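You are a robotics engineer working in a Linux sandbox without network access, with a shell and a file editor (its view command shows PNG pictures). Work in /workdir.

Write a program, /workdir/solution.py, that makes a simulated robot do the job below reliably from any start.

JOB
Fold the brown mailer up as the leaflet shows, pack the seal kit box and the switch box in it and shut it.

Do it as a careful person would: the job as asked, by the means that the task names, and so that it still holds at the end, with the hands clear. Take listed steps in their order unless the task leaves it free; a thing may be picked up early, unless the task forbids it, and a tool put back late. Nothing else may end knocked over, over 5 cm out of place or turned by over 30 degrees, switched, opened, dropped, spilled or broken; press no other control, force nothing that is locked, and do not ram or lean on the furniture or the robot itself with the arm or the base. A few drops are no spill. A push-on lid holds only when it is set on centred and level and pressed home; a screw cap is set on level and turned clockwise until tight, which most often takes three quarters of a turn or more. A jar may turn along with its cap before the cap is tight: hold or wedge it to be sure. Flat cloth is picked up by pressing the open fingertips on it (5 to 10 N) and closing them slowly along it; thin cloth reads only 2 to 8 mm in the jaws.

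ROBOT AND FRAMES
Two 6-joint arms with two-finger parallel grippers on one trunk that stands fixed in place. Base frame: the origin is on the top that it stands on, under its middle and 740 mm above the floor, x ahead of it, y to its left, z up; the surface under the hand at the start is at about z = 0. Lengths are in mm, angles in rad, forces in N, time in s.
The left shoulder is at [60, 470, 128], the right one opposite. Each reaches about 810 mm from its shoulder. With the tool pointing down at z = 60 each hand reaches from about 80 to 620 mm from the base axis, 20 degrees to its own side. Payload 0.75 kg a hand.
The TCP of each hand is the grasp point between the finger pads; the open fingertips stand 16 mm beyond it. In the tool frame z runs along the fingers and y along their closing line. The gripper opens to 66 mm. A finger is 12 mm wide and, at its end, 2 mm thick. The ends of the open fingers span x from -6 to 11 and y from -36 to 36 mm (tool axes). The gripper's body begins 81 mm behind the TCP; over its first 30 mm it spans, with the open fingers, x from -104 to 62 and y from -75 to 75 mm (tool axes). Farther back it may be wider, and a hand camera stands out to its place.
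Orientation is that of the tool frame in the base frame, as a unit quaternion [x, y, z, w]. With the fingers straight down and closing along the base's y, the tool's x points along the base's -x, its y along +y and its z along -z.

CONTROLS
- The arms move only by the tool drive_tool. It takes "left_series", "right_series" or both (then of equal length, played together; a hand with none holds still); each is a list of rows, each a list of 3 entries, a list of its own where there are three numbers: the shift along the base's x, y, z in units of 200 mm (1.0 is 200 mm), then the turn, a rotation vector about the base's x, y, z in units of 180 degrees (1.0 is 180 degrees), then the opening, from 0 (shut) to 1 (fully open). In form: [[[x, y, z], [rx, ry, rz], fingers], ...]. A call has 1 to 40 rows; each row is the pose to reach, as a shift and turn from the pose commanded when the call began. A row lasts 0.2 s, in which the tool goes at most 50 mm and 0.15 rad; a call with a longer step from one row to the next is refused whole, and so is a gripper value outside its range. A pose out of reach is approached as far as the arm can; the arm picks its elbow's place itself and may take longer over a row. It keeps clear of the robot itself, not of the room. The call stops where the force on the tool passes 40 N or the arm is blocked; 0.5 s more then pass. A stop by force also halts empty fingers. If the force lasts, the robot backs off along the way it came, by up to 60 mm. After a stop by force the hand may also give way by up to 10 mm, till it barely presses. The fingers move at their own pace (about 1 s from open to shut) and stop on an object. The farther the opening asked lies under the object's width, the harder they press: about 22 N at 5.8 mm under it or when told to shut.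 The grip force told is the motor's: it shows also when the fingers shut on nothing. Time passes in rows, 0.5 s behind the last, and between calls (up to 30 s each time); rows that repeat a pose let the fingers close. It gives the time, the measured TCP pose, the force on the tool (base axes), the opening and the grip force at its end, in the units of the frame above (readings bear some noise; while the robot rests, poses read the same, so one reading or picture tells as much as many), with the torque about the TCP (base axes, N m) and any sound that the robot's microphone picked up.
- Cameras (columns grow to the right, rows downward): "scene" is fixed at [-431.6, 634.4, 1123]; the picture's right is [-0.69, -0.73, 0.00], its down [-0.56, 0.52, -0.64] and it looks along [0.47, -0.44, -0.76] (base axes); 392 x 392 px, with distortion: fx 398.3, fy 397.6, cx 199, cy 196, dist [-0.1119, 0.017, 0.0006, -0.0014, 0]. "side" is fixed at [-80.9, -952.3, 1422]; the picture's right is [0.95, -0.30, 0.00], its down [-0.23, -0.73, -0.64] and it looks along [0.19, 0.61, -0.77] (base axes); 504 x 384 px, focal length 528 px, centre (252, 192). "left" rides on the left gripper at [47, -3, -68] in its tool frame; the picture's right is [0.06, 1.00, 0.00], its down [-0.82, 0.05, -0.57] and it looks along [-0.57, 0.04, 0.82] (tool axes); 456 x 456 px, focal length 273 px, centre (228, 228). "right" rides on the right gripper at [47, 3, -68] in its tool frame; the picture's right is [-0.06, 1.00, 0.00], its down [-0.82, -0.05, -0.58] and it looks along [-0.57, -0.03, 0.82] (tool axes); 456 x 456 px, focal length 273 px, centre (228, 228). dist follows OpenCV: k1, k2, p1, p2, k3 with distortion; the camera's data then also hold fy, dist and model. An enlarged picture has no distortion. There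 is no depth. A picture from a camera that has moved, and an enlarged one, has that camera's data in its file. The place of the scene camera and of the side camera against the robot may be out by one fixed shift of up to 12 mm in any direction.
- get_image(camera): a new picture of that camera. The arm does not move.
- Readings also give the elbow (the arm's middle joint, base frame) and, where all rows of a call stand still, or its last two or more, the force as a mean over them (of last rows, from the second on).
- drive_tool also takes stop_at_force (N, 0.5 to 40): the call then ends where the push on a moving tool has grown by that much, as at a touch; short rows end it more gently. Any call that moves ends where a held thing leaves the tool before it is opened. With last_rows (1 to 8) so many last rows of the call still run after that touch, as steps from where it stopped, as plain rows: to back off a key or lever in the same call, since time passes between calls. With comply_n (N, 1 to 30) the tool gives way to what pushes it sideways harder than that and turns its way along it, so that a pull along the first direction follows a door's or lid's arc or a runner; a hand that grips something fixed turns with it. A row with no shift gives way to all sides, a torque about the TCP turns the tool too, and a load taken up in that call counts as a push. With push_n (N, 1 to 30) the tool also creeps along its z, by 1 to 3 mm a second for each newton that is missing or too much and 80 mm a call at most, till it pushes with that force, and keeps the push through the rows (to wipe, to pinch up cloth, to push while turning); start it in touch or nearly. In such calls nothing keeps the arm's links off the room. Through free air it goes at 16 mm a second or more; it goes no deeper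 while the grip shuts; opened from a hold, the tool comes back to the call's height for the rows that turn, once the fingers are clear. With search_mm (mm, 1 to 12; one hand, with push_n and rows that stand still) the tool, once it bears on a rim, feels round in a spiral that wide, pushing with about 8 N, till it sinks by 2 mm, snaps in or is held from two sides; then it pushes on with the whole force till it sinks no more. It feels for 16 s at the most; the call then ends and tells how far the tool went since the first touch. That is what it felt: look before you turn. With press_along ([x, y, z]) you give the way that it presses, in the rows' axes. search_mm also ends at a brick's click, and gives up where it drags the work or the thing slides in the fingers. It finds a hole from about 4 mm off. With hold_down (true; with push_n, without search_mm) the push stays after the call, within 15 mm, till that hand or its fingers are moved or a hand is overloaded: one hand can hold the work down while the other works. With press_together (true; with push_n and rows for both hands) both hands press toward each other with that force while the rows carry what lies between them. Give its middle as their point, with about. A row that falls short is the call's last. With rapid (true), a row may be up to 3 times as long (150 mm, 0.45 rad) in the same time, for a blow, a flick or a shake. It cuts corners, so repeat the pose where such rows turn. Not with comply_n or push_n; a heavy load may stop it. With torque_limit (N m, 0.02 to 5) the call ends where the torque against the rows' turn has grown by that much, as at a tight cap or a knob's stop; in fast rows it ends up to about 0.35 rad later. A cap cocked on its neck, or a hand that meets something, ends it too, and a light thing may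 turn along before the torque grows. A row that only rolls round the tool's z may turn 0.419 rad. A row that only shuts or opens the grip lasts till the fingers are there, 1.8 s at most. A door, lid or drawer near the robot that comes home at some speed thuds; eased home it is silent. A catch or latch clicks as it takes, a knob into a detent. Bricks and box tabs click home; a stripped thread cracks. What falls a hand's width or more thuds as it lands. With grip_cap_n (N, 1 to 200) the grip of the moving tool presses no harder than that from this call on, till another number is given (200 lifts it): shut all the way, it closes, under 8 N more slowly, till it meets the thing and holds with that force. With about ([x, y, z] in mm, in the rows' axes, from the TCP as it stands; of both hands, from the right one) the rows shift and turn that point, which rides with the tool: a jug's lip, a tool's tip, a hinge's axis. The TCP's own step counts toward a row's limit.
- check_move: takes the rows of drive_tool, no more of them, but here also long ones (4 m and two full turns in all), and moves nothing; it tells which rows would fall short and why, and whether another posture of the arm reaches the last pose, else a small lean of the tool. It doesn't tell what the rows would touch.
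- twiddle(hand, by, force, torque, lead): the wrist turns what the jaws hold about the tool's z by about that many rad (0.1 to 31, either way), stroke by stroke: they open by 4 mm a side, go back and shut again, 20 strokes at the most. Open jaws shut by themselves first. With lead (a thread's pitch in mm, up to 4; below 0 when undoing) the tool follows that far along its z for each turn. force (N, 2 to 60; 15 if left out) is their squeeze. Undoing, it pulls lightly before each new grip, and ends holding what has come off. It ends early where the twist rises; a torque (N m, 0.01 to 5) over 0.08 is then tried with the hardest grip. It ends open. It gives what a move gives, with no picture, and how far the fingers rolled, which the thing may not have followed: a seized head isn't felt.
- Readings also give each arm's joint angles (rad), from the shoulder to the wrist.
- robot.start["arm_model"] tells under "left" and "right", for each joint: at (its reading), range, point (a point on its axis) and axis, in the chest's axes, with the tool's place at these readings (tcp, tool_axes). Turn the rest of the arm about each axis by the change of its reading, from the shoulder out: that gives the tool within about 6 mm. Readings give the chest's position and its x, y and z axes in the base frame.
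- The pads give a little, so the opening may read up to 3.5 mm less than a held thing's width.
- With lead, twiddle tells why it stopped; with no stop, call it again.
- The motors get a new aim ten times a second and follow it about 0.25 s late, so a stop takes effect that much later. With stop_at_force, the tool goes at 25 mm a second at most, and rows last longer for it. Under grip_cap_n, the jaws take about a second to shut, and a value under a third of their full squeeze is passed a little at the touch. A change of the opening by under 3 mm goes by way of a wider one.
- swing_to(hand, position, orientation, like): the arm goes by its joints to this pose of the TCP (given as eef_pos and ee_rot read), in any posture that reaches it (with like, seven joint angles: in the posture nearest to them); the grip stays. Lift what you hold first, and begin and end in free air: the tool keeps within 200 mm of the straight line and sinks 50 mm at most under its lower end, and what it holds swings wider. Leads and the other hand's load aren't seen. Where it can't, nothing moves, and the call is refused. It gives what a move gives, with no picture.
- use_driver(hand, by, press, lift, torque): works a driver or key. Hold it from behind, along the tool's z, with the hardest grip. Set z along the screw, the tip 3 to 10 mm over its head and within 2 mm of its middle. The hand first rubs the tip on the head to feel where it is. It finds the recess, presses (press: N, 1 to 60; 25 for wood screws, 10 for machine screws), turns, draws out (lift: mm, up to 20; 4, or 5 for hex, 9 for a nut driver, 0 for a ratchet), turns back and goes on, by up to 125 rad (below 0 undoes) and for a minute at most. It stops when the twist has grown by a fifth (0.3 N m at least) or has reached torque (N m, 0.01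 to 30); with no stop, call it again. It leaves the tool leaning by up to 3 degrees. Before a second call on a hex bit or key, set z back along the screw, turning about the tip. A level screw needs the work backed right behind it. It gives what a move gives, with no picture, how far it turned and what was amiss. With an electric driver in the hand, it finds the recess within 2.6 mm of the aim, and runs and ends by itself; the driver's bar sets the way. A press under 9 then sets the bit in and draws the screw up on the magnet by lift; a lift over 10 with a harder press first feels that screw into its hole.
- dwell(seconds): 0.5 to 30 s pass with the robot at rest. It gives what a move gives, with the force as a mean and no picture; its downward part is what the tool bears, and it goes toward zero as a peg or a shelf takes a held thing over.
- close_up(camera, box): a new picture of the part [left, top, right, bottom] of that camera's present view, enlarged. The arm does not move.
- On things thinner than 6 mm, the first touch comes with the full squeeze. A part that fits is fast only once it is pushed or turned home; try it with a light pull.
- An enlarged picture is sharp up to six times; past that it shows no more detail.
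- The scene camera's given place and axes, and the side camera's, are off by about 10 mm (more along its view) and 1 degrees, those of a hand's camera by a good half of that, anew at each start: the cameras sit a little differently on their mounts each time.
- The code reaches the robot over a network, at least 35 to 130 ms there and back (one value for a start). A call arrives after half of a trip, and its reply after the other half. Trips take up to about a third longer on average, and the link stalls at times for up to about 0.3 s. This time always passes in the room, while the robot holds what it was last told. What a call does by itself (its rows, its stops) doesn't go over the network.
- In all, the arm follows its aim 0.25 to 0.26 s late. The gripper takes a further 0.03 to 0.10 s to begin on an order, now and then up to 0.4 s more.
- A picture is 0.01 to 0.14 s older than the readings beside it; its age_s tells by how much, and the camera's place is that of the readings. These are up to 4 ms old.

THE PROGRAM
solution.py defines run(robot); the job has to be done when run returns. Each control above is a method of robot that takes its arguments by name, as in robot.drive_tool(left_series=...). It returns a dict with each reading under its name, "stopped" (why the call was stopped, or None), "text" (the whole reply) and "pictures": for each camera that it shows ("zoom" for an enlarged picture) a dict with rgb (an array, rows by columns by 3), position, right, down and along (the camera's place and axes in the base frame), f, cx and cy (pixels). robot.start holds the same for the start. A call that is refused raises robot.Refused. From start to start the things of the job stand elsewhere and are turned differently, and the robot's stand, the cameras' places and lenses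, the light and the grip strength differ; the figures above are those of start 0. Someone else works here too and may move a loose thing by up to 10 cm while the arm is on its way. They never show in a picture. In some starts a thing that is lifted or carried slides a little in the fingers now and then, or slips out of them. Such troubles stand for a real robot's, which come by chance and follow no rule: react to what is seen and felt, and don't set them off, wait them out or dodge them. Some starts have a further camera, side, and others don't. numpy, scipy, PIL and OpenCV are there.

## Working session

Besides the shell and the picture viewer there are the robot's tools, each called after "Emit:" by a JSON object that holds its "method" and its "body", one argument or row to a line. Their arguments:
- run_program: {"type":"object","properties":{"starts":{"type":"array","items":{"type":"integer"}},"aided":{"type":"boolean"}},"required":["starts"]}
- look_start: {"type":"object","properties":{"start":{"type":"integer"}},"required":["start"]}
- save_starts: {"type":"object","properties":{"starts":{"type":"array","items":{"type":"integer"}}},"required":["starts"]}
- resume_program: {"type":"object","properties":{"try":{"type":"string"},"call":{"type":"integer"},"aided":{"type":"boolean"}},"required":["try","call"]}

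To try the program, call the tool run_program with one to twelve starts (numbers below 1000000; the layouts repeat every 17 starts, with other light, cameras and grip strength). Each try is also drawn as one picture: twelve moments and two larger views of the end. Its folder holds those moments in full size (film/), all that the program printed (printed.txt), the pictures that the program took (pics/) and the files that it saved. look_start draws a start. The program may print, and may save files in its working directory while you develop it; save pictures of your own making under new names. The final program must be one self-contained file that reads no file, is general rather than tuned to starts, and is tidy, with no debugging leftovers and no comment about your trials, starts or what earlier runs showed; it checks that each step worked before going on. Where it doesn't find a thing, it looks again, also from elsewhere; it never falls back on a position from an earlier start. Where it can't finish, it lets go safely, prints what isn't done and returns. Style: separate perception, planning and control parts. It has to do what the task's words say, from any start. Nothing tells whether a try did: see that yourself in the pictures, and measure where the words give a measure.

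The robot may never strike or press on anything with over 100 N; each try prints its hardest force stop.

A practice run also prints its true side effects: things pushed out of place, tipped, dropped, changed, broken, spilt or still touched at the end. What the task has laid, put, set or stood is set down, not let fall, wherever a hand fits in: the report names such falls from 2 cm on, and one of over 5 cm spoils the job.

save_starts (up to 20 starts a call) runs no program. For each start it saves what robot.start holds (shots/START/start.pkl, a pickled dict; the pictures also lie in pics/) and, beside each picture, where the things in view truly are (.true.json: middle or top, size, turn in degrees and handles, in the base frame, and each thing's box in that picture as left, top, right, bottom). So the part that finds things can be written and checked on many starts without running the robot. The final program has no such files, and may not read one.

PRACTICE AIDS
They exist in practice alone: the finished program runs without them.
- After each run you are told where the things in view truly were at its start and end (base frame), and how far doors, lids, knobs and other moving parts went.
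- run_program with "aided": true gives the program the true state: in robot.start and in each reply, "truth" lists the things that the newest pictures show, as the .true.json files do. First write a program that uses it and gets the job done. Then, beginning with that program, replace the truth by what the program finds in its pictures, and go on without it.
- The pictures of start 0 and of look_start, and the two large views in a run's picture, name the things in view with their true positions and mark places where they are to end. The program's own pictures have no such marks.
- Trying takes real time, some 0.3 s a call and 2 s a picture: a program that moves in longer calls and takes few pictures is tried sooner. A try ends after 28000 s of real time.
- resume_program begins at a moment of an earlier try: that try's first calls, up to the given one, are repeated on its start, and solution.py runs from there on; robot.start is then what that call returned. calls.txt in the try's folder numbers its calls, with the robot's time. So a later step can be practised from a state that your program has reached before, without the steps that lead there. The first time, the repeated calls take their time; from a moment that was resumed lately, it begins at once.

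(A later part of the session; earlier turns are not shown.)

```bash
cd /workdir && cat src/10_geometry.py src/20_mailer.py
```

```text
"""Fold a roll-end mailer, pack two boxes in it and shut it.

Parts, in order: geometry and models, planning, control, perception, the job.
Lengths are in mm. Angles are in degrees, except for joint angles (rad).
"""
import re
from collections import namedtuple
from itertools import product

import cv2
import numpy as np
from scipy.ndimage import distance_transform_edt, map_coordinates
from scipy.optimize import least_squares
from scipy.spatial import ConvexHull, cKDTree
from scipy.spatial.transform import Rotation

# =============================================================== geometry

UP = np.array([0.0, 0.0, 1.0])
SIGN = {'left': 1.0, 'right': -1.0}
OTHER = {'left': 'right', 'right': 'left'}
END = {'back': 1.0, 'front': -1.0}


class Mishap(Exception):
    """A step did not go as planned; it may be tried again after a new look."""


class Unfinished(Exception):
    """A step could not be done, even after several tries."""


def unit(v):
    v = np.asarray(v, float)
    return v / np.linalg.norm(v)


def sin(a):
    return np.sin(np.radians(a))


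def cos(a):
    return np.cos(np.radians(a))


def wrapped(a, period=360.0):
    return (a + period / 2) % period - period / 2


def rotvec(R):
    return cv2.Rodrigues(R)[0].ravel()


def rotation(v):
    return cv2.Rodrigues(np.asarray(v, float))[0]


def rot_y(a):
    c, s = np.cos(a), np.sin(a)
    return np.array([[c, 0, s], [0, 1, 0], [-s, 0, c]])


def rot_z(a):
    c, s = np.cos(a), np.sin(a)
    return np.array([[c, -s, 0], [s, c, 0], [0, 0, 1]])


def yawed(degrees):
    return rot_z(np.radians(degrees))


def aim(body, x):
    """Tool axes with the gripper's body lying toward `body` and its x axis near `x`."""
    z = -unit(body)
    x = unit(np.asarray(x, float) - z * (z @ x))
    return np.column_stack([x, np.cross(z, x), z])


def tween(keys, step):
    """The key tuples with others put between them, no two more than `step` apart."""
    keys = np.array(keys, float)
    out = [keys[0]]
    for a, b in zip(keys, keys[1:]):
        n = max(1, int(np.ceil(np.abs(b - a).max() / step)))
        out += [a + (b - a) * k / n for k in range(1, n + 1)]
    return out


def cuboid(x, y, z):
    return np.array(list(product(x, y, z)), float)


def surface_points(corners, spacing):
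    """Points that cover the convex hull of the corners."""
    corners = np.array(corners, float)
    points = []
    for a, b, c in corners[ConvexHull(corners).simplices]:
        n = int(max(np.linalg.norm(e) for e in (b - a, c - a, c - b)) / spacing) + 1
        points += [a + (b - a) * i / n + (c - a) * j / n for i in range(n + 1) for j in range(n + 1 - i)]
    points = np.array(points)
    _, keep = np.unique(np.round(points / (0.7 * spacing)), axis=0, return_index=True)
    return np.vstack([points[keep], corners])


# =============================================================== the mailer
# Its frame: u runs from the front wall toward the lid, v to the left, w up.

CARD = 3.0
WALL_U, EAR_V, LID_U, TUCK_U, WING_V = 61.5, 95.0, 129.5, 249.0, 87.0
OUTER_V, TOP_V, INNER_V, EAR_EDGE_V = 98.3, 166.3, 173.2, 152.0
Panel = namedtuple('Panel', 'parent outward crease outline')


def rectangle(u0, u1, v0, v1):
    return [(u0, v0), (u1, v0), (u1, v1), (u0, v1)]


def mirrored(outline, su, sv):
    return [(su * u, sv * v) for u, v in outline]


def symmetric(half):
    return half + mirrored(half[::-1], 1, -1)


def cut_panels():
    """The panels of the blank as they lie when it is flat; parents come first."""
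    wing = [(132.5, 87), (133, 91), (138, 103), (146, 114.5), (157, 126), (170, 137), (184, 145.4),
            (222, 145.4), (242.5, 87)]
    ear = [(65, 95), (65, 149), (67, 152), (112, 152), (126, 128), (127, 95)]
    inner = [(57, INNER_V), (57, 239), (44, 239), (43, 242), (23, 242), (22, 239)]
    panels = {
        'base': Panel(None, None, 0, rectangle(-WALL_U, WALL_U, -OUTER_V, OUTER_V)),
        'back': Panel('base', (1, 0), WALL_U, rectangle(WALL_U, LID_U, -EAR_V, EAR_V)),
        'lid': Panel('back', (1, 0), LID_U, rectangle(LID_U, TUCK_U, -WING_V, WING_V)),
        'tuck': Panel('lid', (1, 0), TUCK_U,
                      symmetric([(310, 64), (308, 72), (301, 79.5), (292, 82.3), (TUCK_U, 82.3)])),
        'front': Panel('base', (-1, 0), WALL_U, symmetric([(-WALL_U, 95), (-129, 95), (-129, 10), (-122, 7)])),
    }
    for side, s in SIGN.items():
        panels[f'{side} wing'] = Panel('lid', (0, s), WING_V, mirrored(wing, 1, s))
        for end, e in END.items():
            panels[f'{side} {end} ear'] = Panel(end, (0, s), EAR_V, mirrored(ear, e, s))
        panels[f'{side} outer'] = Panel('base', (0, s), OUTER_V, rectangle(-WALL_U, WALL_U, s * OUTER_V, s * TOP_V))
        panels[f'{side} top'] = Panel(f'{side} outer', (0, s), TOP_V, rectangle(-57.5, 57.5, s * TOP_V, s * INNER_V))
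        panels[f'{side} inner'] = Panel(f'{side} top', (0, s), INNER_V,
                                        mirrored(inner, 1, s) + mirrored(inner[::-1], -1, s))
    return panels


PANELS = cut_panels()
CREASES = [name for name in PANELS if name != 'base']


class Mailer:
    """One state of the mailer: where its base lies and how far each crease is folded."""

    def __init__(self, x, y, yaw, angles=None):
        self.x, self.y, self.yaw = float(x), float(y), float(yaw)
        self.angles = {name: float((angles or {}).get(name, 0.0)) for name in CREASES}
        self.axes = yawed(yaw)
        self._frames = {'base': (self.axes, np.array([self.x, self.y, 0.0]))}

    def __getitem__(self, crease):
        return self.angles[crease]

    def bent(self, angles):
        return Mailer(self.x, self.y, self.yaw, {**self.angles, **angles})

    def placed(self, x, y, yaw):
        return Mailer(x, y, yaw, self.angles)

    def frame(self, name):
        """Rotation and shift that take a panel from the flat blank to where it is."""
        if name not in self._frames:
            panel = PANELS[name]
            du, dv = panel.outward
            fold = rotation(np.array([dv, -du, 0.0]) * np.radians(self.angles[name]))
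            hinge = np.array([du * panel.crease, dv * panel.crease, CARD / 2])
            R, t = self.frame(panel.parent)
            self._frames[name] = (R @ fold, t + R @ (hinge - fold @ hinge))
        return self._frames[name]

    def point(self, name, u, v, w=CARD / 2):
        R, t = self.frame(name)
        return t + R @ (u, v, w)

    def at(self, u, v, w):
        return self.point('base', u, v, w)
```

```bash
cd /workdir && cat src/70_paths.py src/80_job.py
```

```text
# =============================================================== hand paths for the folds

Grasp = namedtuple('Grasp', 'panel point slant facing')


def pinch_way(mailer, grasp, gap=0.0):
    """The fingers pinch a panel at a point; the hand lies in the panel's plane, toward `slant`."""
    R, _ = mailer.frame(grasp.panel)
    body = np.array([cos(grasp.slant), sin(grasp.slant), 0.0])
    return way(mailer.point(grasp.panel, *grasp.point), R @ aim(body, grasp.facing * np.cross(UP, body)), gap, mailer)


def fold_ways(mailer, grasp, creases, keys, step=6.0):
    """The pinched panel is led through the key angles of the creases."""
    return [pinch_way(mailer.bent(dict(zip(creases, key))), grasp) for key in tween(keys, step)]


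def ear_grasp(side, end, height, out, slant, facing=1):
    s, e = SIGN[side], END[end]
    return Grasp(f'{side} {end} ear', (e * (WALL_U + height), s * (EAR_V + out)),
                 np.degrees(np.arctan2(s * cos(slant), e * sin(slant))), facing * s * e)


SPAN = 63.0


def span_way(mailer, ear, facing, tilt, outward, height, gap=SPAN):
    """One fingertip stands by a flat ear's crease, the other at its free edge; tilting lifts the edge."""
    s, e = PANELS[ear].outward[1], END[PANELS[ear].parent]
    R = mailer.axes @ aim((0, -s * sin(tilt), cos(tilt)), (facing, 0, 0))
    place = mailer.at(90 * e, s * (EAR_EDGE_V + outward - SPAN), height)
    return way(place, R, gap, mailer, fingertip(SPAN, s * facing))


def side_wall_state(mailer, side, outer, roll):
    return mailer.bent({f'{side} outer': outer, f'{side} top': roll / 2, f'{side} inner': roll / 2})


SIDE_PARTS = ('inner', 'top', 'outer', 'back ear', 'front ear')


def is_rolled(mailer, side):
    return mailer[f'{side} outer'] > 82 and mailer[f'{side} top'] + mailer[f'{side} inner'] > 168


def flap_edge(mailer, side, u):
    return mailer.point(f'{side} inner', u, SIGN[side] * (INNER_V + 66), 0)


def turned_about(w, pivot, axis, angle):
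    turn = rotation(np.radians(angle) * axis)
    return w._replace(P=pivot + turn @ (w.P - pivot), R=turn @ w.R)


# Outer wall's angle, roll of the inner wall, the fingertip's distance from the inner wall's crease,
# the hand's elevation and its opening.
FLAP_UP = [(5, 2, 60, 42, 0), (14, 6, 58, 39, 0), (30, 14, 56, 34, 0), (56, 30, 56, 30, 0)]
ROLL_UP = [(22, 10, 56, 38, 0), (32, 14, 56, 34, 0), (46, 22, 56, 30, 0), (62, 36, 56, 31, 0)]
ROLL_OVER = [ROLL_UP[-1], (74, 55, 56, 37, 30), (80, 72, 52, 45, 66), (86, 90, 43, 53, 66)]
# Roll of the inner wall, the hand's elevation, and the outer fingertip's depth under the wall's top.
ROLL_DOWN = [(90, 53, 38), (108, 59, 41), (125, 67, 43), (145, 78, 45), (162, 88, 45)]
WALL_TOP = 69.5


def roll_way(mailer, side, facing, lean, u, outer, roll, reach, elevation, gap):
    """The upper finger leads the inner wall by its back; the lower one comes to lie on the outer wall."""
    s = SIGN[side]
    state = side_wall_state(mailer, side, outer, roll)
    R = aim((0, s * cos(elevation), sin(elevation)), (facing, 0, 0)) @ rot_y(np.radians(lean * min(outer / 80, 1)))
    place = state.point(f'{side} inner', u, s * (INNER_V + reach), 0)
    return way(place, mailer.axes @ R, gap, state, fingertip(gap, s * facing))


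def clamp_way(mailer, side, facing, lean, u, elevation, depth, gap, inward=0.0):
    """The outer fingertip lies on the upright outer wall, at a depth under its top."""
    s = SIGN[side]
    R = aim((0, s * cos(elevation), sin(elevation)), (facing, 0, 0)) @ rot_y(np.radians(lean))
    place = mailer.at(u, s * (OUTER_V + CARD / 2 - inward), WALL_TOP - depth)
    return way(place, mailer.axes @ R, gap, mailer, fingertip(gap, -s * facing))


def roll_down_way(mailer, side, facing, lean, u, roll, elevation, depth):
    """The two fingers close the inner wall against the outer one, which is kept firmly on its stop."""
    gap = (CARD / 2 + depth * sin(roll) - (INNER_V - TOP_V + CARD / 2) * cos(roll)) / sin(roll - elevation)
    state = side_wall_state(mailer, side, 90, roll)
    return clamp_way(state, side, facing, lean, u, elevation, depth, min(gap, FULL_GAP), 2.5)


def brace_way(mailer, side, slope, gap, lift=0.0):
    """The flanks of the open fingers lie on the top corners of both ears of one side, clear of the wing."""
    s, swing, flare = SIGN[side], 8, 17
    corners = [mailer.point(f'{side} {end} ear', 126.5 * e, 128 * s) for end, e in END.items()]
    flank = np.array([0, -s * sin(slope), cos(slope)])
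    along = np.array([-sin(swing), s * cos(slope) * cos(swing), sin(slope) * cos(swing)])
    R = mailer.axes @ aim(along * cos(flare) + flank * sin(flare), -flank)
    return way(np.mean(corners, 0) + lift * UP, R, gap, mailer, TIP + (14.2, 0, -27))


def box_way(box, turn, height, gap, mailer=None):
    """The fingers stand on either side of a box, across its width, their tips at a height over its floor."""
    R = aim(UP, (cos(box.yaw + turn), sin(box.yaw + turn), 0))
    return way((box.x, box.y, box.floor + height), R, gap, mailer)

# =============================================================== the job

WORK_PLACE = (288.0, 0.0, 0.0)
TRIES = 4


class Job:
    def __init__(self, robot):
        self.rig = Rig(robot)
        self.planner = self.rig.planner
        self.eyes = Eyes(self.rig)
        self.mailer = None
        self.guesses = []

    def expect(self, angles, place=None):
        """What the next look may show, the latest guess first."""
        guess = (self.guesses or [self.mailer])[0].bent(angles)
        self.guesses.insert(0, guess.placed(*place) if place else guess)

    def look(self, doubtful=()):
        self.mailer = self.eyes.mailer(self.guesses + [self.mailer], doubtful)
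        self.guesses = []

    def ensure(self, what, done, action, creases):
        """Do a step and look at the outcome, till it is done."""
        for _ in range(TRIES):
            if done():
                return
            try:
                action()
            except Mishap as mishap:
                print(f'{what}: {mishap}')
                self.withdraw()
            self.look(creases)
        if not done():
            raise Unfinished(what)

    def withdraw(self):
        """Let go of whatever the hands touch, and draw them back."""
        for hand, arm in self.rig.arms.items():
            self.rig.press(hand, 0)
            if self.rig.here(hand).P[2] < 260:
                for move in (lambda: self.let_go(hand, min(FULL_GAP, self.rig.gap(hand) + 16)),
                             lambda: self.lift_off(hand, 60)):
                    try:
                        move()
                    except Mishap as mishap:
                        print(f'drawing back: {mishap}')

    def get_ready(self):
        for attempt in range(TRIES):
            try:
                self.mailer, views = self.eyes.calibrate(attempt)
                for name in BOX_SIZES:
                    self.find_box(name, spot_box(name, views, Table.CELLS, 0.0))
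                return
            except Mishap as mishap:
                print(f'getting ready: {mishap}')
        raise Unfinished('finding the mailer and the boxes')

    def find_box(self, name, guess):
        """Look closely where a box is thought to be; if it is not there, look over the whole table."""
        for attempt in range(TRIES):
            box = guess and self.eyes.box(guess, self.mailer)
            if box:
                self.planner.table.note(box)
                return box
            guess = spot_box(name, self.eyes.survey(-0.25 * attempt), Table.CELLS, 0.0)
        raise Mishap(f'the {name} is not to be seen')

    def move_box(self, box, goal_of):
        """Pick a box up and set it down; goal_of(hand, turn) gives the place for that grip."""
        rig, table = self.rig, self.planner.table

        def path(hand, turn):
            goal = goal_of(hand, turn)
            return [box_way(at, turn, height, FULL_GAP, self.mailer) for at, height in
                    ((box, 5), (box, 100), (goal, 100), (goal, 5))]

        plan = self.choose(product(SIGN, (0, 180)), path, ('things',))
        hand, turn = plan.option
        rig.open(hand)
        rig.travel(hand, box_way(box, turn, 100, FULL_GAP), plan.flipped, self.mailer)
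        seen = fit_box(box, self.eyes.hand_view(hand))
        if seen is None or np.hypot(seen.x - box.x, seen.y - box.y) > 12:
            raise Mishap(f'the {box.name} has moved')
        box, goal = seen._replace(yaw=box.yaw + wrapped(seen.yaw - box.yaw, 180)), goal_of(hand, turn)
        rig.follow(hand, [box_way(box, turn, height, FULL_GAP) for height in (40, 14, 5)])
        rig.grip(hand, 0, 15)
        width = BOX_SIZES[box.name][1]
        rig.follow(hand, [box_way(at, turn, 100, 0) for at in (box, goal)], step=25)
        if abs(rig.gap(hand) - width) > 6:
            raise Mishap(f'the {box.name} is not in the fingers')
        rig.follow(hand, [box_way(goal, turn, height, 0) for height in (25, 10, 5)])
        rig.grip(hand, width + 12)
        table.note(goal)
        rig.follow(hand, [box_way(goal, turn, 110, width + 12)], step=30)

    def clear_away(self, name):
        """Move a box out of the room that the mailer needs."""
        table = self.planner.table
        standing = self.mailer.bent({'back': 60}).placed(*WORK_PLACE)
        low = np.vstack([points[points[:, 2] < 60, :2] for points in map(face_points, (self.mailer.bent({'back': 20}), standing))])
        zone = cv2.convexHull(low.astype(np.float32))

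        def clear_by(box):
            return min(-cv2.pointPolygonTest(zone, (x, y), True) for x, y, _ in box_corners(box))

        for _ in range(TRIES):
            box = table.boxes[name]
            if clear_by(box) > 45:
                return
            s = 1 if box.y > 0 else -1
            spots = [box._replace(x=x, y=s * y, yaw=box.yaw + wrapped(-box.yaw, 180))
                     for x in range(250, 540, 20) for y in range(260, 560, 20)]
            table.forget(name)
            spots = [spot for spot in spots if clear_by(spot) > 70 and table.carries(box_corners(spot))
                     and table.room(surface_points(box_corners(spot), 20)) > 45
                     and 290 < np.linalg.norm(shoulder('left')[:2] - (spot.x, s * spot.y)) < 480]
            table.note(box)
            if not spots:
                break
            goal = min(spots, key=lambda spot: np.hypot(spot.x - box.x, spot.y - box.y))
            try:
                self.move_box(box, lambda hand, turn: goal)
            except Mishap as mishap:
                print(f'clearing the table: {mishap}')
                self.withdraw()
            self.find_box(name, table.boxes[name])
        raise Unfinished(f'making room for the mailer')

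    def choose(self, options, path_of, touched=(), beside_other=False):
        plan = self.planner.choose(options, path_of, touched, beside_other)
        if plan.margin < -15:
            raise Mishap('no hand has room for this')
        return plan

    def take_hold(self, plan, w, opening, thickness=CARD):
        """Bring the open fingers over a panel along their own length, and pinch it."""
        rig, hand = self.rig, plan.hand
        w = w._replace(gap=opening)
        rig.travel(hand, backed(w, 70), plan.flipped, self.mailer)
        rig.follow(hand, [backed(w, 60), backed(w, 45), backed(w, 30), w], step=15)
        rig.grip(hand, 0)
        if not thickness / 3 < rig.gap(hand) < thickness + 3:
            raise Mishap('the card is not between the fingers')

    def let_go(self, hand, opening=20.0):
        self.rig.grip(hand, opening)
        self.rig.follow(hand, [backed(self.rig.here(hand), 70)])

    def lift_ear(self, ear):
        """Bend a flat ear up between the fingertips of one hand, so that a finger fits under it."""
        rig, s = self.rig, PANELS[ear].outward[1]

        def path(hand, facing):
            return [span_way(self.mailer, ear, facing, *key) for key in ((0, 4, 90), (-3, 0, 3), (22, 0, 4), (43, 0, 4))]

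        plan = self.choose(product(SIGN, (1, -1)), path, (ear,))
        hand, facing = plan.option
        rig.travel(hand, span_way(self.mailer, ear, facing, -6, 6, 70), plan.flipped, self.mailer)
        rig.follow(hand, [span_way(self.mailer, ear, facing, -6, 6, 30)])
        outer = rig.feel(hand, span_way(self.mailer, ear, facing, -6, 6, SPAN * sin(6)), fingertip(SPAN, -s * facing))
        inner = rig.feel(hand, span_way(self.mailer, ear, facing, 2, 2, CARD), fingertip(SPAN, s * facing))
        level = np.degrees((outer - inner - CARD + 0.6) / SPAN)

        def at(tilt, outward, height, gap=SPAN):
            return span_way(self.mailer, ear, facing, level + tilt, outward, inner + height, gap)

        for tilt, nudge, hover in ((28, -3, 3.8), (45, -7, 6.0)):
            rig.follow(hand, [at(-0.7, nudge + 11, z) for z in (14, 8, hover)])
            rig.follow(hand, [at(-0.7, nudge, hover)], step=2)
            rig.press(hand, 20)
            rig.follow(hand, [at(0, nudge, 3)])
            rig.follow(hand, [at(0, nudge, 3, SPAN - 7)], grip_cap_n=5)
            rig.follow(hand, [at(a, nudge, 3 + 1.5 * sin(a), SPAN - 7 - 0.2 * a) for (a,) in tween([[0], [tilt]], 3)[1:]])
            rig.press(hand, 0)
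            rig.follow(hand, [at(tilt, nudge, 8, FULL_GAP)])
            rig.follow(hand, [at(tilt, nudge + 2, 30, FULL_GAP)])
        rig.follow(hand, [at(0, 2, 80, FULL_GAP)])
        self.expect({ear: 22})

    def raise_wall(self, end):
        """Raise the front or back wall by one of its ears, and bend it on till it stands by itself."""
        rig = self.rig
        lifting, bending = [(0, 48), (20, 40), (55, 18)], [(68, 11), (90, 0), (148, -16)]

        def goal(hand):
            """The work place, less the slide and turn that the bending gives the base."""
            return self.mailer.placed(WORK_PLACE[0] + 8 * END[end], 0, 4 * SIGN[hand] * END[end])

        def path(hand, slant, facing, step=20):
            grasp, creases = ear_grasp(hand, end, 34, 38, slant, facing), (end, f'{hand} {end} ear')
            first = fold_ways(self.mailer, grasp, creases, lifting, step)
            return [backed(first[0], 70)] + first + fold_ways(goal(hand), grasp, creases, bending, step)

        ears = [f'{side} {end} ear' for side in SIGN]
        side = self.choose(product(SIGN, (32, 40, 50), (1, -1)), path, ears + ['left wing', 'right wing']).hand
        ear = f'{side} {end} ear'
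        self.ensure(f'lifting the {ear}', lambda: self.mailer[ear] > 13, lambda: self.lift_ear(ear), [ear])
        plan = self.choose(product([side], (32, 36, 40, 45, 50), (1, -1)), path, ears + ['left wing', 'right wing'])
        grasp, creases = ear_grasp(side, end, 34, 38, *plan.option[1:]), (end, ear)
        ways = fold_ways(self.mailer, grasp, creases, lifting)
        self.take_hold(plan, ways[0], FULL_GAP)
        self.expect({end: 25, ear: 20})
        rig.follow(side, ways)
        placed = goal(side)
        onward = fold_ways(placed, grasp, creases, bending)
        self.expect({end: 85, ear: 0}, WORK_PLACE)
        if np.linalg.norm(onward[0].P - ways[-1].P) > 15:
            rig.follow(side, [shifted(ways[-1], 15 * UP), shifted(onward[0], 15 * UP)], step=12, turn=4)
        rig.follow(side, onward)
        rig.wait(25)
        rig.follow(side, fold_ways(placed, grasp, creases, [bending[-1], (90, 0)]))
        self.let_go(side)

    def fold_ear(self, side, end):
        ear = f'{side} {end} ear'
        creases, start = (end, ear), (self.mailer[end], self.mailer[ear])
        keys = [start] + ([(78, 35), (80, 130)] if end == 'back' else [(88, 70), (88, 143)])

        def path(hand, grasp):
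            ways = fold_ways(self.mailer, grasp, creases, keys, 10)
            return [backed(ways[0], 70)] + ways

        slants = (28, 40, 44, 48, 52) if end == 'back' else (60, 68, 75)
        grasps = [ear_grasp(side, end, height, out, slant, facing) for (height, out), slant, facing
                  in product(((44, 38), (34, 43), (50, 30)), slants, (1, -1))]
        plan = self.choose(product([side], grasps), path, (ear, f'{side} wing'))
        grasp = plan.option[1]
        ways = fold_ways(self.mailer, grasp, creases, keys)
        self.hold_down(OTHER[side], 0, -200 * SIGN[side])
        self.take_hold(plan, ways[0], 30)
        self.expect({ear: 78})
        self.rig.follow(side, ways)
        self.rig.wait(18)
        self.rig.follow(side, fold_ways(self.mailer, grasp, creases, [keys[-1], (min(start[0], 89), 82)]))
        self.let_go(side)
        self.lift_off(OTHER[side])

    def hold_down(self, hand, u, v):
        """Closed fingertips press the mailer onto the table."""
        def path(hand, turn):
            R = self.mailer.axes @ aim(UP, (cos(turn), sin(turn), 0))
            return [way(self.mailer.at(u, v, w), R, 0, self.mailer) for w in (130, 15, 6, 2)]

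        plan = self.choose([(hand, 0 if abs(v) < 100 else 90 * SIGN[hand])], path)
        ways = path(*plan.option)
        self.rig.grip(hand, 0)
        self.rig.travel(hand, ways[0], plan.flipped, self.mailer)
        self.rig.follow(hand, ways)
        self.rig.press(hand, 18)
        self.rig.follow(hand, ways[-1:])

    def lift_off(self, hand, height=130.0):
        self.rig.press(hand, 0)
        self.rig.follow(hand, [shifted(self.rig.here(hand), height * UP)], step=30)

    def hold_front(self, hand):
        """Pinch the front wall from above, on the hand's own side; gives the waypoint."""
        s = SIGN[hand]

        def path(hand, slant, facing):
            w = pinch_way(self.mailer, Grasp('front', (-WALL_U - 46, 35 * s), 180 - s * slant, facing))
            return [backed(w, 70), w]

        plan = self.choose(product([hand], (15, 25, 35), (1, -1)), path, ['front'])
        w = path(*plan.option)[1]
        self.take_hold(plan, w, 24)
        return w

    def lift_flap(self, side):
        """One hand tips the mailer back, so that the other gets under a flat side flap and bends it up."""
        rig, holder, outward = self.rig, OTHER[side], self.mailer.axes[:, 1] * SIGN[side]

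        def path(hand, facing):
            return [roll_way(self.mailer, side, facing, 0, -34, *key) for key in tween(FLAP_UP, 5)]

        plan = self.choose(product([side], (1, -1)), path, [f'{side} inner'])
        ways, edge = path(*plan.option), flap_edge(self.mailer, side, -34)
        under = way((*edge[:2], 4.5), ways[0].R, 0)
        rig.grip(side, 0)
        rig.travel(side, shifted(under, 30 * outward + 50 * UP), plan.flipped, self.mailer)
        rig.follow(side, [shifted(under, 22 * outward + 8 * UP), shifted(under, 14 * outward)])
        hold = self.hold_front(holder)
        rig.follow(holder, [turned_about(hold, self.mailer.at(WALL_U, 0, 0), self.mailer.axes[:, 1], 10)], step=5)
        rig.follow(side, [shifted(under, -5 * outward), shifted(under, 14 * UP - 6 * outward)], step=6)
        rig.follow(holder, [hold], step=5)
        rig.press(holder, 12)
        rig.follow(holder, [hold])
        self.expect({f'{side} outer': 26})
        rig.follow(side, ways[2:], step=10)
        rig.wait(5)
        rig.follow(side, [shifted(ways[-1], 70 * outward)])
        rig.press(holder, 0)
        self.let_go(holder)

    def brace(self, hand):
        """Bear down on both ears of one side and draw them together: that sets both end walls upright."""
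        rig, ears = self.rig, [f'{hand} {end} ear' for end in END]
        upright = self.mailer.bent({'back': 91, 'front': 91, **dict.fromkeys(ears, 87)})

        def path(hand, slope):
            lowering = [brace_way(self.mailer, hand, slope, FULL_GAP, lift) for lift in (60, 8, 0)]
            return lowering + [brace_way(upright, hand, slope, 44)]

        plan = self.choose(product([hand], (4, 7, 10)), path, ears)
        *lowering, first, last = path(*plan.option)
        rig.open(hand)
        rig.travel(hand, lowering[0], plan.flipped, self.mailer)
        rig.follow(hand, lowering + [first], step=12)
        rig.press(hand, 14)
        rig.follow(hand, [first])
        for share in (0.25, 0.5, 0.75, 1):
            rig.follow(hand, [shifted(first, share * (last.P - first.P))._replace(gap=first.gap + share * (last.gap - first.gap))],
                       grip_cap_n=200, loose=True)
        return upright

    def hold_side(self, hand):
        """Pinch the finished side wall from above and bear down on it."""
        def path(hand, facing, lean):
            w = clamp_way(self.mailer, hand, facing, lean, -26, 84, 26, 10)
            return [backed(w, 70), w]

        plan = self.choose(product([hand], (1, -1), (-12, -8, 8, 12)), path, [f'{hand} {part}' for part in SIDE_PARTS])
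        w = path(*plan.option)[1]
        self.take_hold(plan, w, 30, 10)
        self.rig.press(hand, 14)
        self.rig.follow(hand, [w._replace(gap=0)])

    def roll_wall(self, side):
        """Raise a side wall over the ears, roll its inner half down, and press the tabs into their slots."""
        rig, holder = self.rig, OTHER[side]
        if is_rolled(self.mailer, holder):
            self.hold_side(holder)
            mailer = self.mailer
        else:
            mailer = self.brace(holder)
        outward = mailer.axes[:, 1] * SIGN[side]

        def leading(grip, keys, step):
            return [roll_way(mailer, side, *grip, *key) for key in tween(keys, step)]

        def closing(grip, step):
            return [roll_down_way(mailer, side, *grip, *key) for key in tween(ROLL_DOWN, step)]

        def path(hand, *grip):
            return leading(grip, ROLL_UP + ROLL_OVER[1:], 70) + closing(grip, 70)

        plan = self.choose(product([side], (1, -1), (-12, -8, -4, 4, 8), (-26, -18)), path,
                           [f'{side} {part}' for part in SIDE_PARTS], True)
        grip = plan.option[1:]
        edge = flap_edge(mailer, side, grip[2])
        ways = [w for w in leading(grip, ROLL_UP, 5) if flap_edge(w.mailer, side, 0)[2] > edge[2] - 8]
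        ways = ways or leading(grip, ROLL_UP[-1:], 5)
        under = way((*edge[:2], max(edge[2] - 14, 5)), ways[0].R, 0)
        rig.grip(side, 0)
        rig.travel(side, shifted(under, 30 * outward + 50 * UP), plan.flipped, mailer)
        rig.follow(side, [shifted(under, 18 * outward + 3 * UP), shifted(under, 6 * outward), shifted(under, -7 * outward)], step=8)
        self.expect({f'{side} outer': 50, f'{side} top': 50, f'{side} inner': 40})
        rig.follow(side, ways + leading(grip, ROLL_OVER, 5), step=10, loose=True)
        rig.follow(side, closing(grip, 5), loose=True)
        self.expect({'back': 89, 'front': 89, **{f'{side} {part}': 90 for part in SIDE_PARTS}})
        self.seat_tabs(side, lambda elevation, gap: clamp_way(mailer, side, *grip, elevation, 45, gap), outward)
        rig.press(holder, 0)
        if is_rolled(self.mailer, holder):
            self.let_go(holder, 30)
        else:
            self.lift_off(holder, 60)

    def seat_tabs(self, side, clamp, outward):
        """Rock the squeezing fingers so that the tabs ride over the floor to their slots; then press them in."""
        rig = self.rig
        rig.grip(side, 0)
        for _ in range(TRIES):
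            for elevation in (85, 82, 88):
                rig.follow(side, [clamp(elevation, rig.gap(side))._replace(gap=0)], hold=1, loose=True)
            if rig.gap(side) < 9.8:
                break
        else:
            raise Mishap('the inner wall does not close')
        rig.follow(side, [clamp(93, rig.gap(side))._replace(gap=0)], hold=1, loose=True)
        rig.follow(side, [clamp(88, rig.gap(side))._replace(gap=24)], hold=1, loose=True)
        w = rig.here(side)
        top = way((*(w.P - 2.0 * outward)[:2], WALL_TOP + CARD / 2), w.R, 0)
        rig.follow(side, [shifted(top, 12 * UP)._replace(gap=24)])
        rig.grip(side, 0)
        rig.follow(side, [shifted(top, 3 * UP)])
        for newtons in (8, 16, 25):
            rig.press(side, newtons)
            rig.follow(side, [top], hold=1)
        self.eyes.snap(self.mailer, 150, (0, 100 * SIGN[side], 50))
        self.lift_off(side, 40)

    def steps(self):
        """Each step: its name, the test that it is done, the action, and the creases that it bends."""
        for end in END:
            yield (f'raising the {end} wall', lambda: self.mailer[end] > 68, lambda: self.raise_wall(end),
                   [end] + [f'{side} {end} ear' for side in SIGN])
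        for end, side in product(END, SIGN):
            ear = f'{side} {end} ear'
            yield f'folding the {ear} in', lambda: self.mailer[ear] > 62, lambda: self.fold_ear(side, end), [ear]
        for side in SIGN:
            yield (f'lifting the {side} flap', lambda: flap_edge(self.mailer, side, 0)[2] > 30 or is_rolled(self.mailer, side),
                   lambda: self.lift_flap(side), [f'{side} outer'])
        for side in SIGN:
            yield (f'rolling the {side} wall', lambda: is_rolled(self.mailer, side), lambda: self.roll_wall(side),
                   [f'{side} outer', f'{side} inner'])
```

Emit:
{"method": "resume_program", "body": {
  "try": "035_start4",
  "call": 352,
  "aided": true
}}

```text
start 4: the program ran to its end; ended at 900 s after 155 calls; force stops 0; side effects: none; picture: runs/045_start4/film.png
truly, at the start (base frame, mm): brown mailer middle [162.0, 155.0, 2.0], turned -86.0 degrees; seal kit box middle [463.0, -213.0, 10.0], turned 146.0 degrees; brown mailer inside top [166.0, 155.0, 3.0], turned -86.0 degrees; switch box middle [209.0, -170.0, 11.0], turned -57.0 degrees; brown mailer lid middle [351.0, 169.0, 2.0], turned to -0.0 degrees (shut 90.0, open 0.0); brown mailer tuck flap middle [441.0, 176.0, 2.0], turned to -0.0 degrees (shut 90.0, open 0.0); brown mailer right lid wing middle [360.0, 57.0, 2.0], turned to 0.0 degrees (shut 90.0, open 0.0); mailer leaflet middle [592.0, 127.0, 133.0], turned -91.0 degrees; brown mailer left lid wing middle [343.0, 281.0, 2.0], turned to 0.0 degrees (shut 90.0, open 0.0); brown mailer back wall middle [257.0, 162.0, 2.0], turned to -0.0 degrees (shut 90.0, open 0.0); brown mailer right back ear middle [265.0, 40.0, 2.0], turned to 0.0 degrees (shut 90.0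, open 0.0); brown mailer left back ear middle [247.0, 284.0, 2.0], turned to 0.0 degrees (shut 90.0, open 0.0); brown mailer right inner wall middle [177.0, -51.0, 2.0], turned to 0.0 degrees (shut 90.0, open 0.0); brown mailer right wall top middle [175.0, -15.0, 2.0], turned to 0.0 degrees (shut 90.0, open 0.0); brown mailer right outer wall middle [172.0, 23.0, 2.0], turned to 0.0 degrees (shut 90.0, open 0.0); brown mailer left outer wall middle [152.0, 287.0, 2.0], turned to 0.0 degrees (shut 90.0, open 0.0)
truly, at the end (base frame, mm): brown mailer middle [275.0, -5.0, 2.0], turned -90.0 degrees; seal kit box middle [463.0, -213.0, 10.0], turned 146.0 degrees; brown mailer inside top [279.0, -5.0, 3.0], turned -90.0 degrees; switch box middle [319.0, -346.0, 11.0], turned 0.0 degrees; brown mailer tuck flap middle [353.0, -5.0, 219.0], turned to -0.0 degrees (shut 90.0, open 0.0); brown mailer left lid wing middle [346.0, 108.0, 130.0], turned to 0.1 degrees (shut 90.0, open 0.0); brown mailer right lid wing middle [346.0, -117.0, 130.0], turned to 0.2 degrees (shut 90.0, open 0.0); brown mailer left wall top middle [275.0, 91.0, 70.0], turned to 87.0 degrees (shut 90.0, open 0.0); brown mailer right wall top middle [275.0, -100.0, 70.0], turned to 80.3 degrees (shut 90.0, open 0.0); brown mailer lid middle [346.0, -5.0, 129.0], turned to -0.2 degrees (shut 90.0, open 0.0); brown mailer left outer wall middle [275.0, 94.0, 36.0], turned to 89.6 degrees (shut 90.0, open 0.0); brown mailer right front ear middle [240.0, -100.0, 35.0], turned to 89.5 degrees (shut 90.0, open 0.0); brown mailer left front ear middle [239.0, 90.0, 35.0], turned to 89.5 degrees (shut 90.0, open 0.0); brown mailer right outer wall middle [275.0, -103.0, 36.0], turned to 89.6 degrees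 (shut 90.0, open 0.0); brown mailer right inner wall middle [275.0, -96.0, 37.0], turned to 99.0 degrees (shut 90.0, open 0.0); brown mailer left inner wall middle [275.0, 87.0, 36.0], turned to 92.4 degrees (shut 90.0, open 0.0)
truly, parts that move: brown mailer lid turns from 90 (shut) to 0 (open) degrees: -0 at the start, -0.3 to -0 on the way, -0.2 at the end; brown mailer tuck flap turns from 90 (shut) to 0 (open) degrees: -0 at the start, -0 to -0 on the way, -0 at the end; brown mailer right lid wing turns from 90 (shut) to 0 (open) degrees: 0 at the start, 0 to 0.3 on the way, 0.2 at the end; brown mailer left lid wing turns from 90 (shut) to 0 (open) degrees: 0 at the start, 0 to 0.1 on the way, 0.1 at the end; brown mailer back wall turns from 90 (shut) to 0 (open) degrees: -0 at the start, -0 to 87.3 on the way, 85.7 at the end; brown mailer right back ear turns from 90 (shut) to 0 (open) degrees: 0 at the start, 0 to 92.5 on the way, 89.5 at the end; brown mailer left back ear turns from 90 (shut) to 0 (open) degrees: 0 at the start, 0 to 90 on the way, 89.5 at the end; brown mailer right inner wall turns from 90 (shut) to 0 (open) degrees: 0 at the start, 0 to 110.4 on the way, 99 at the end
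```

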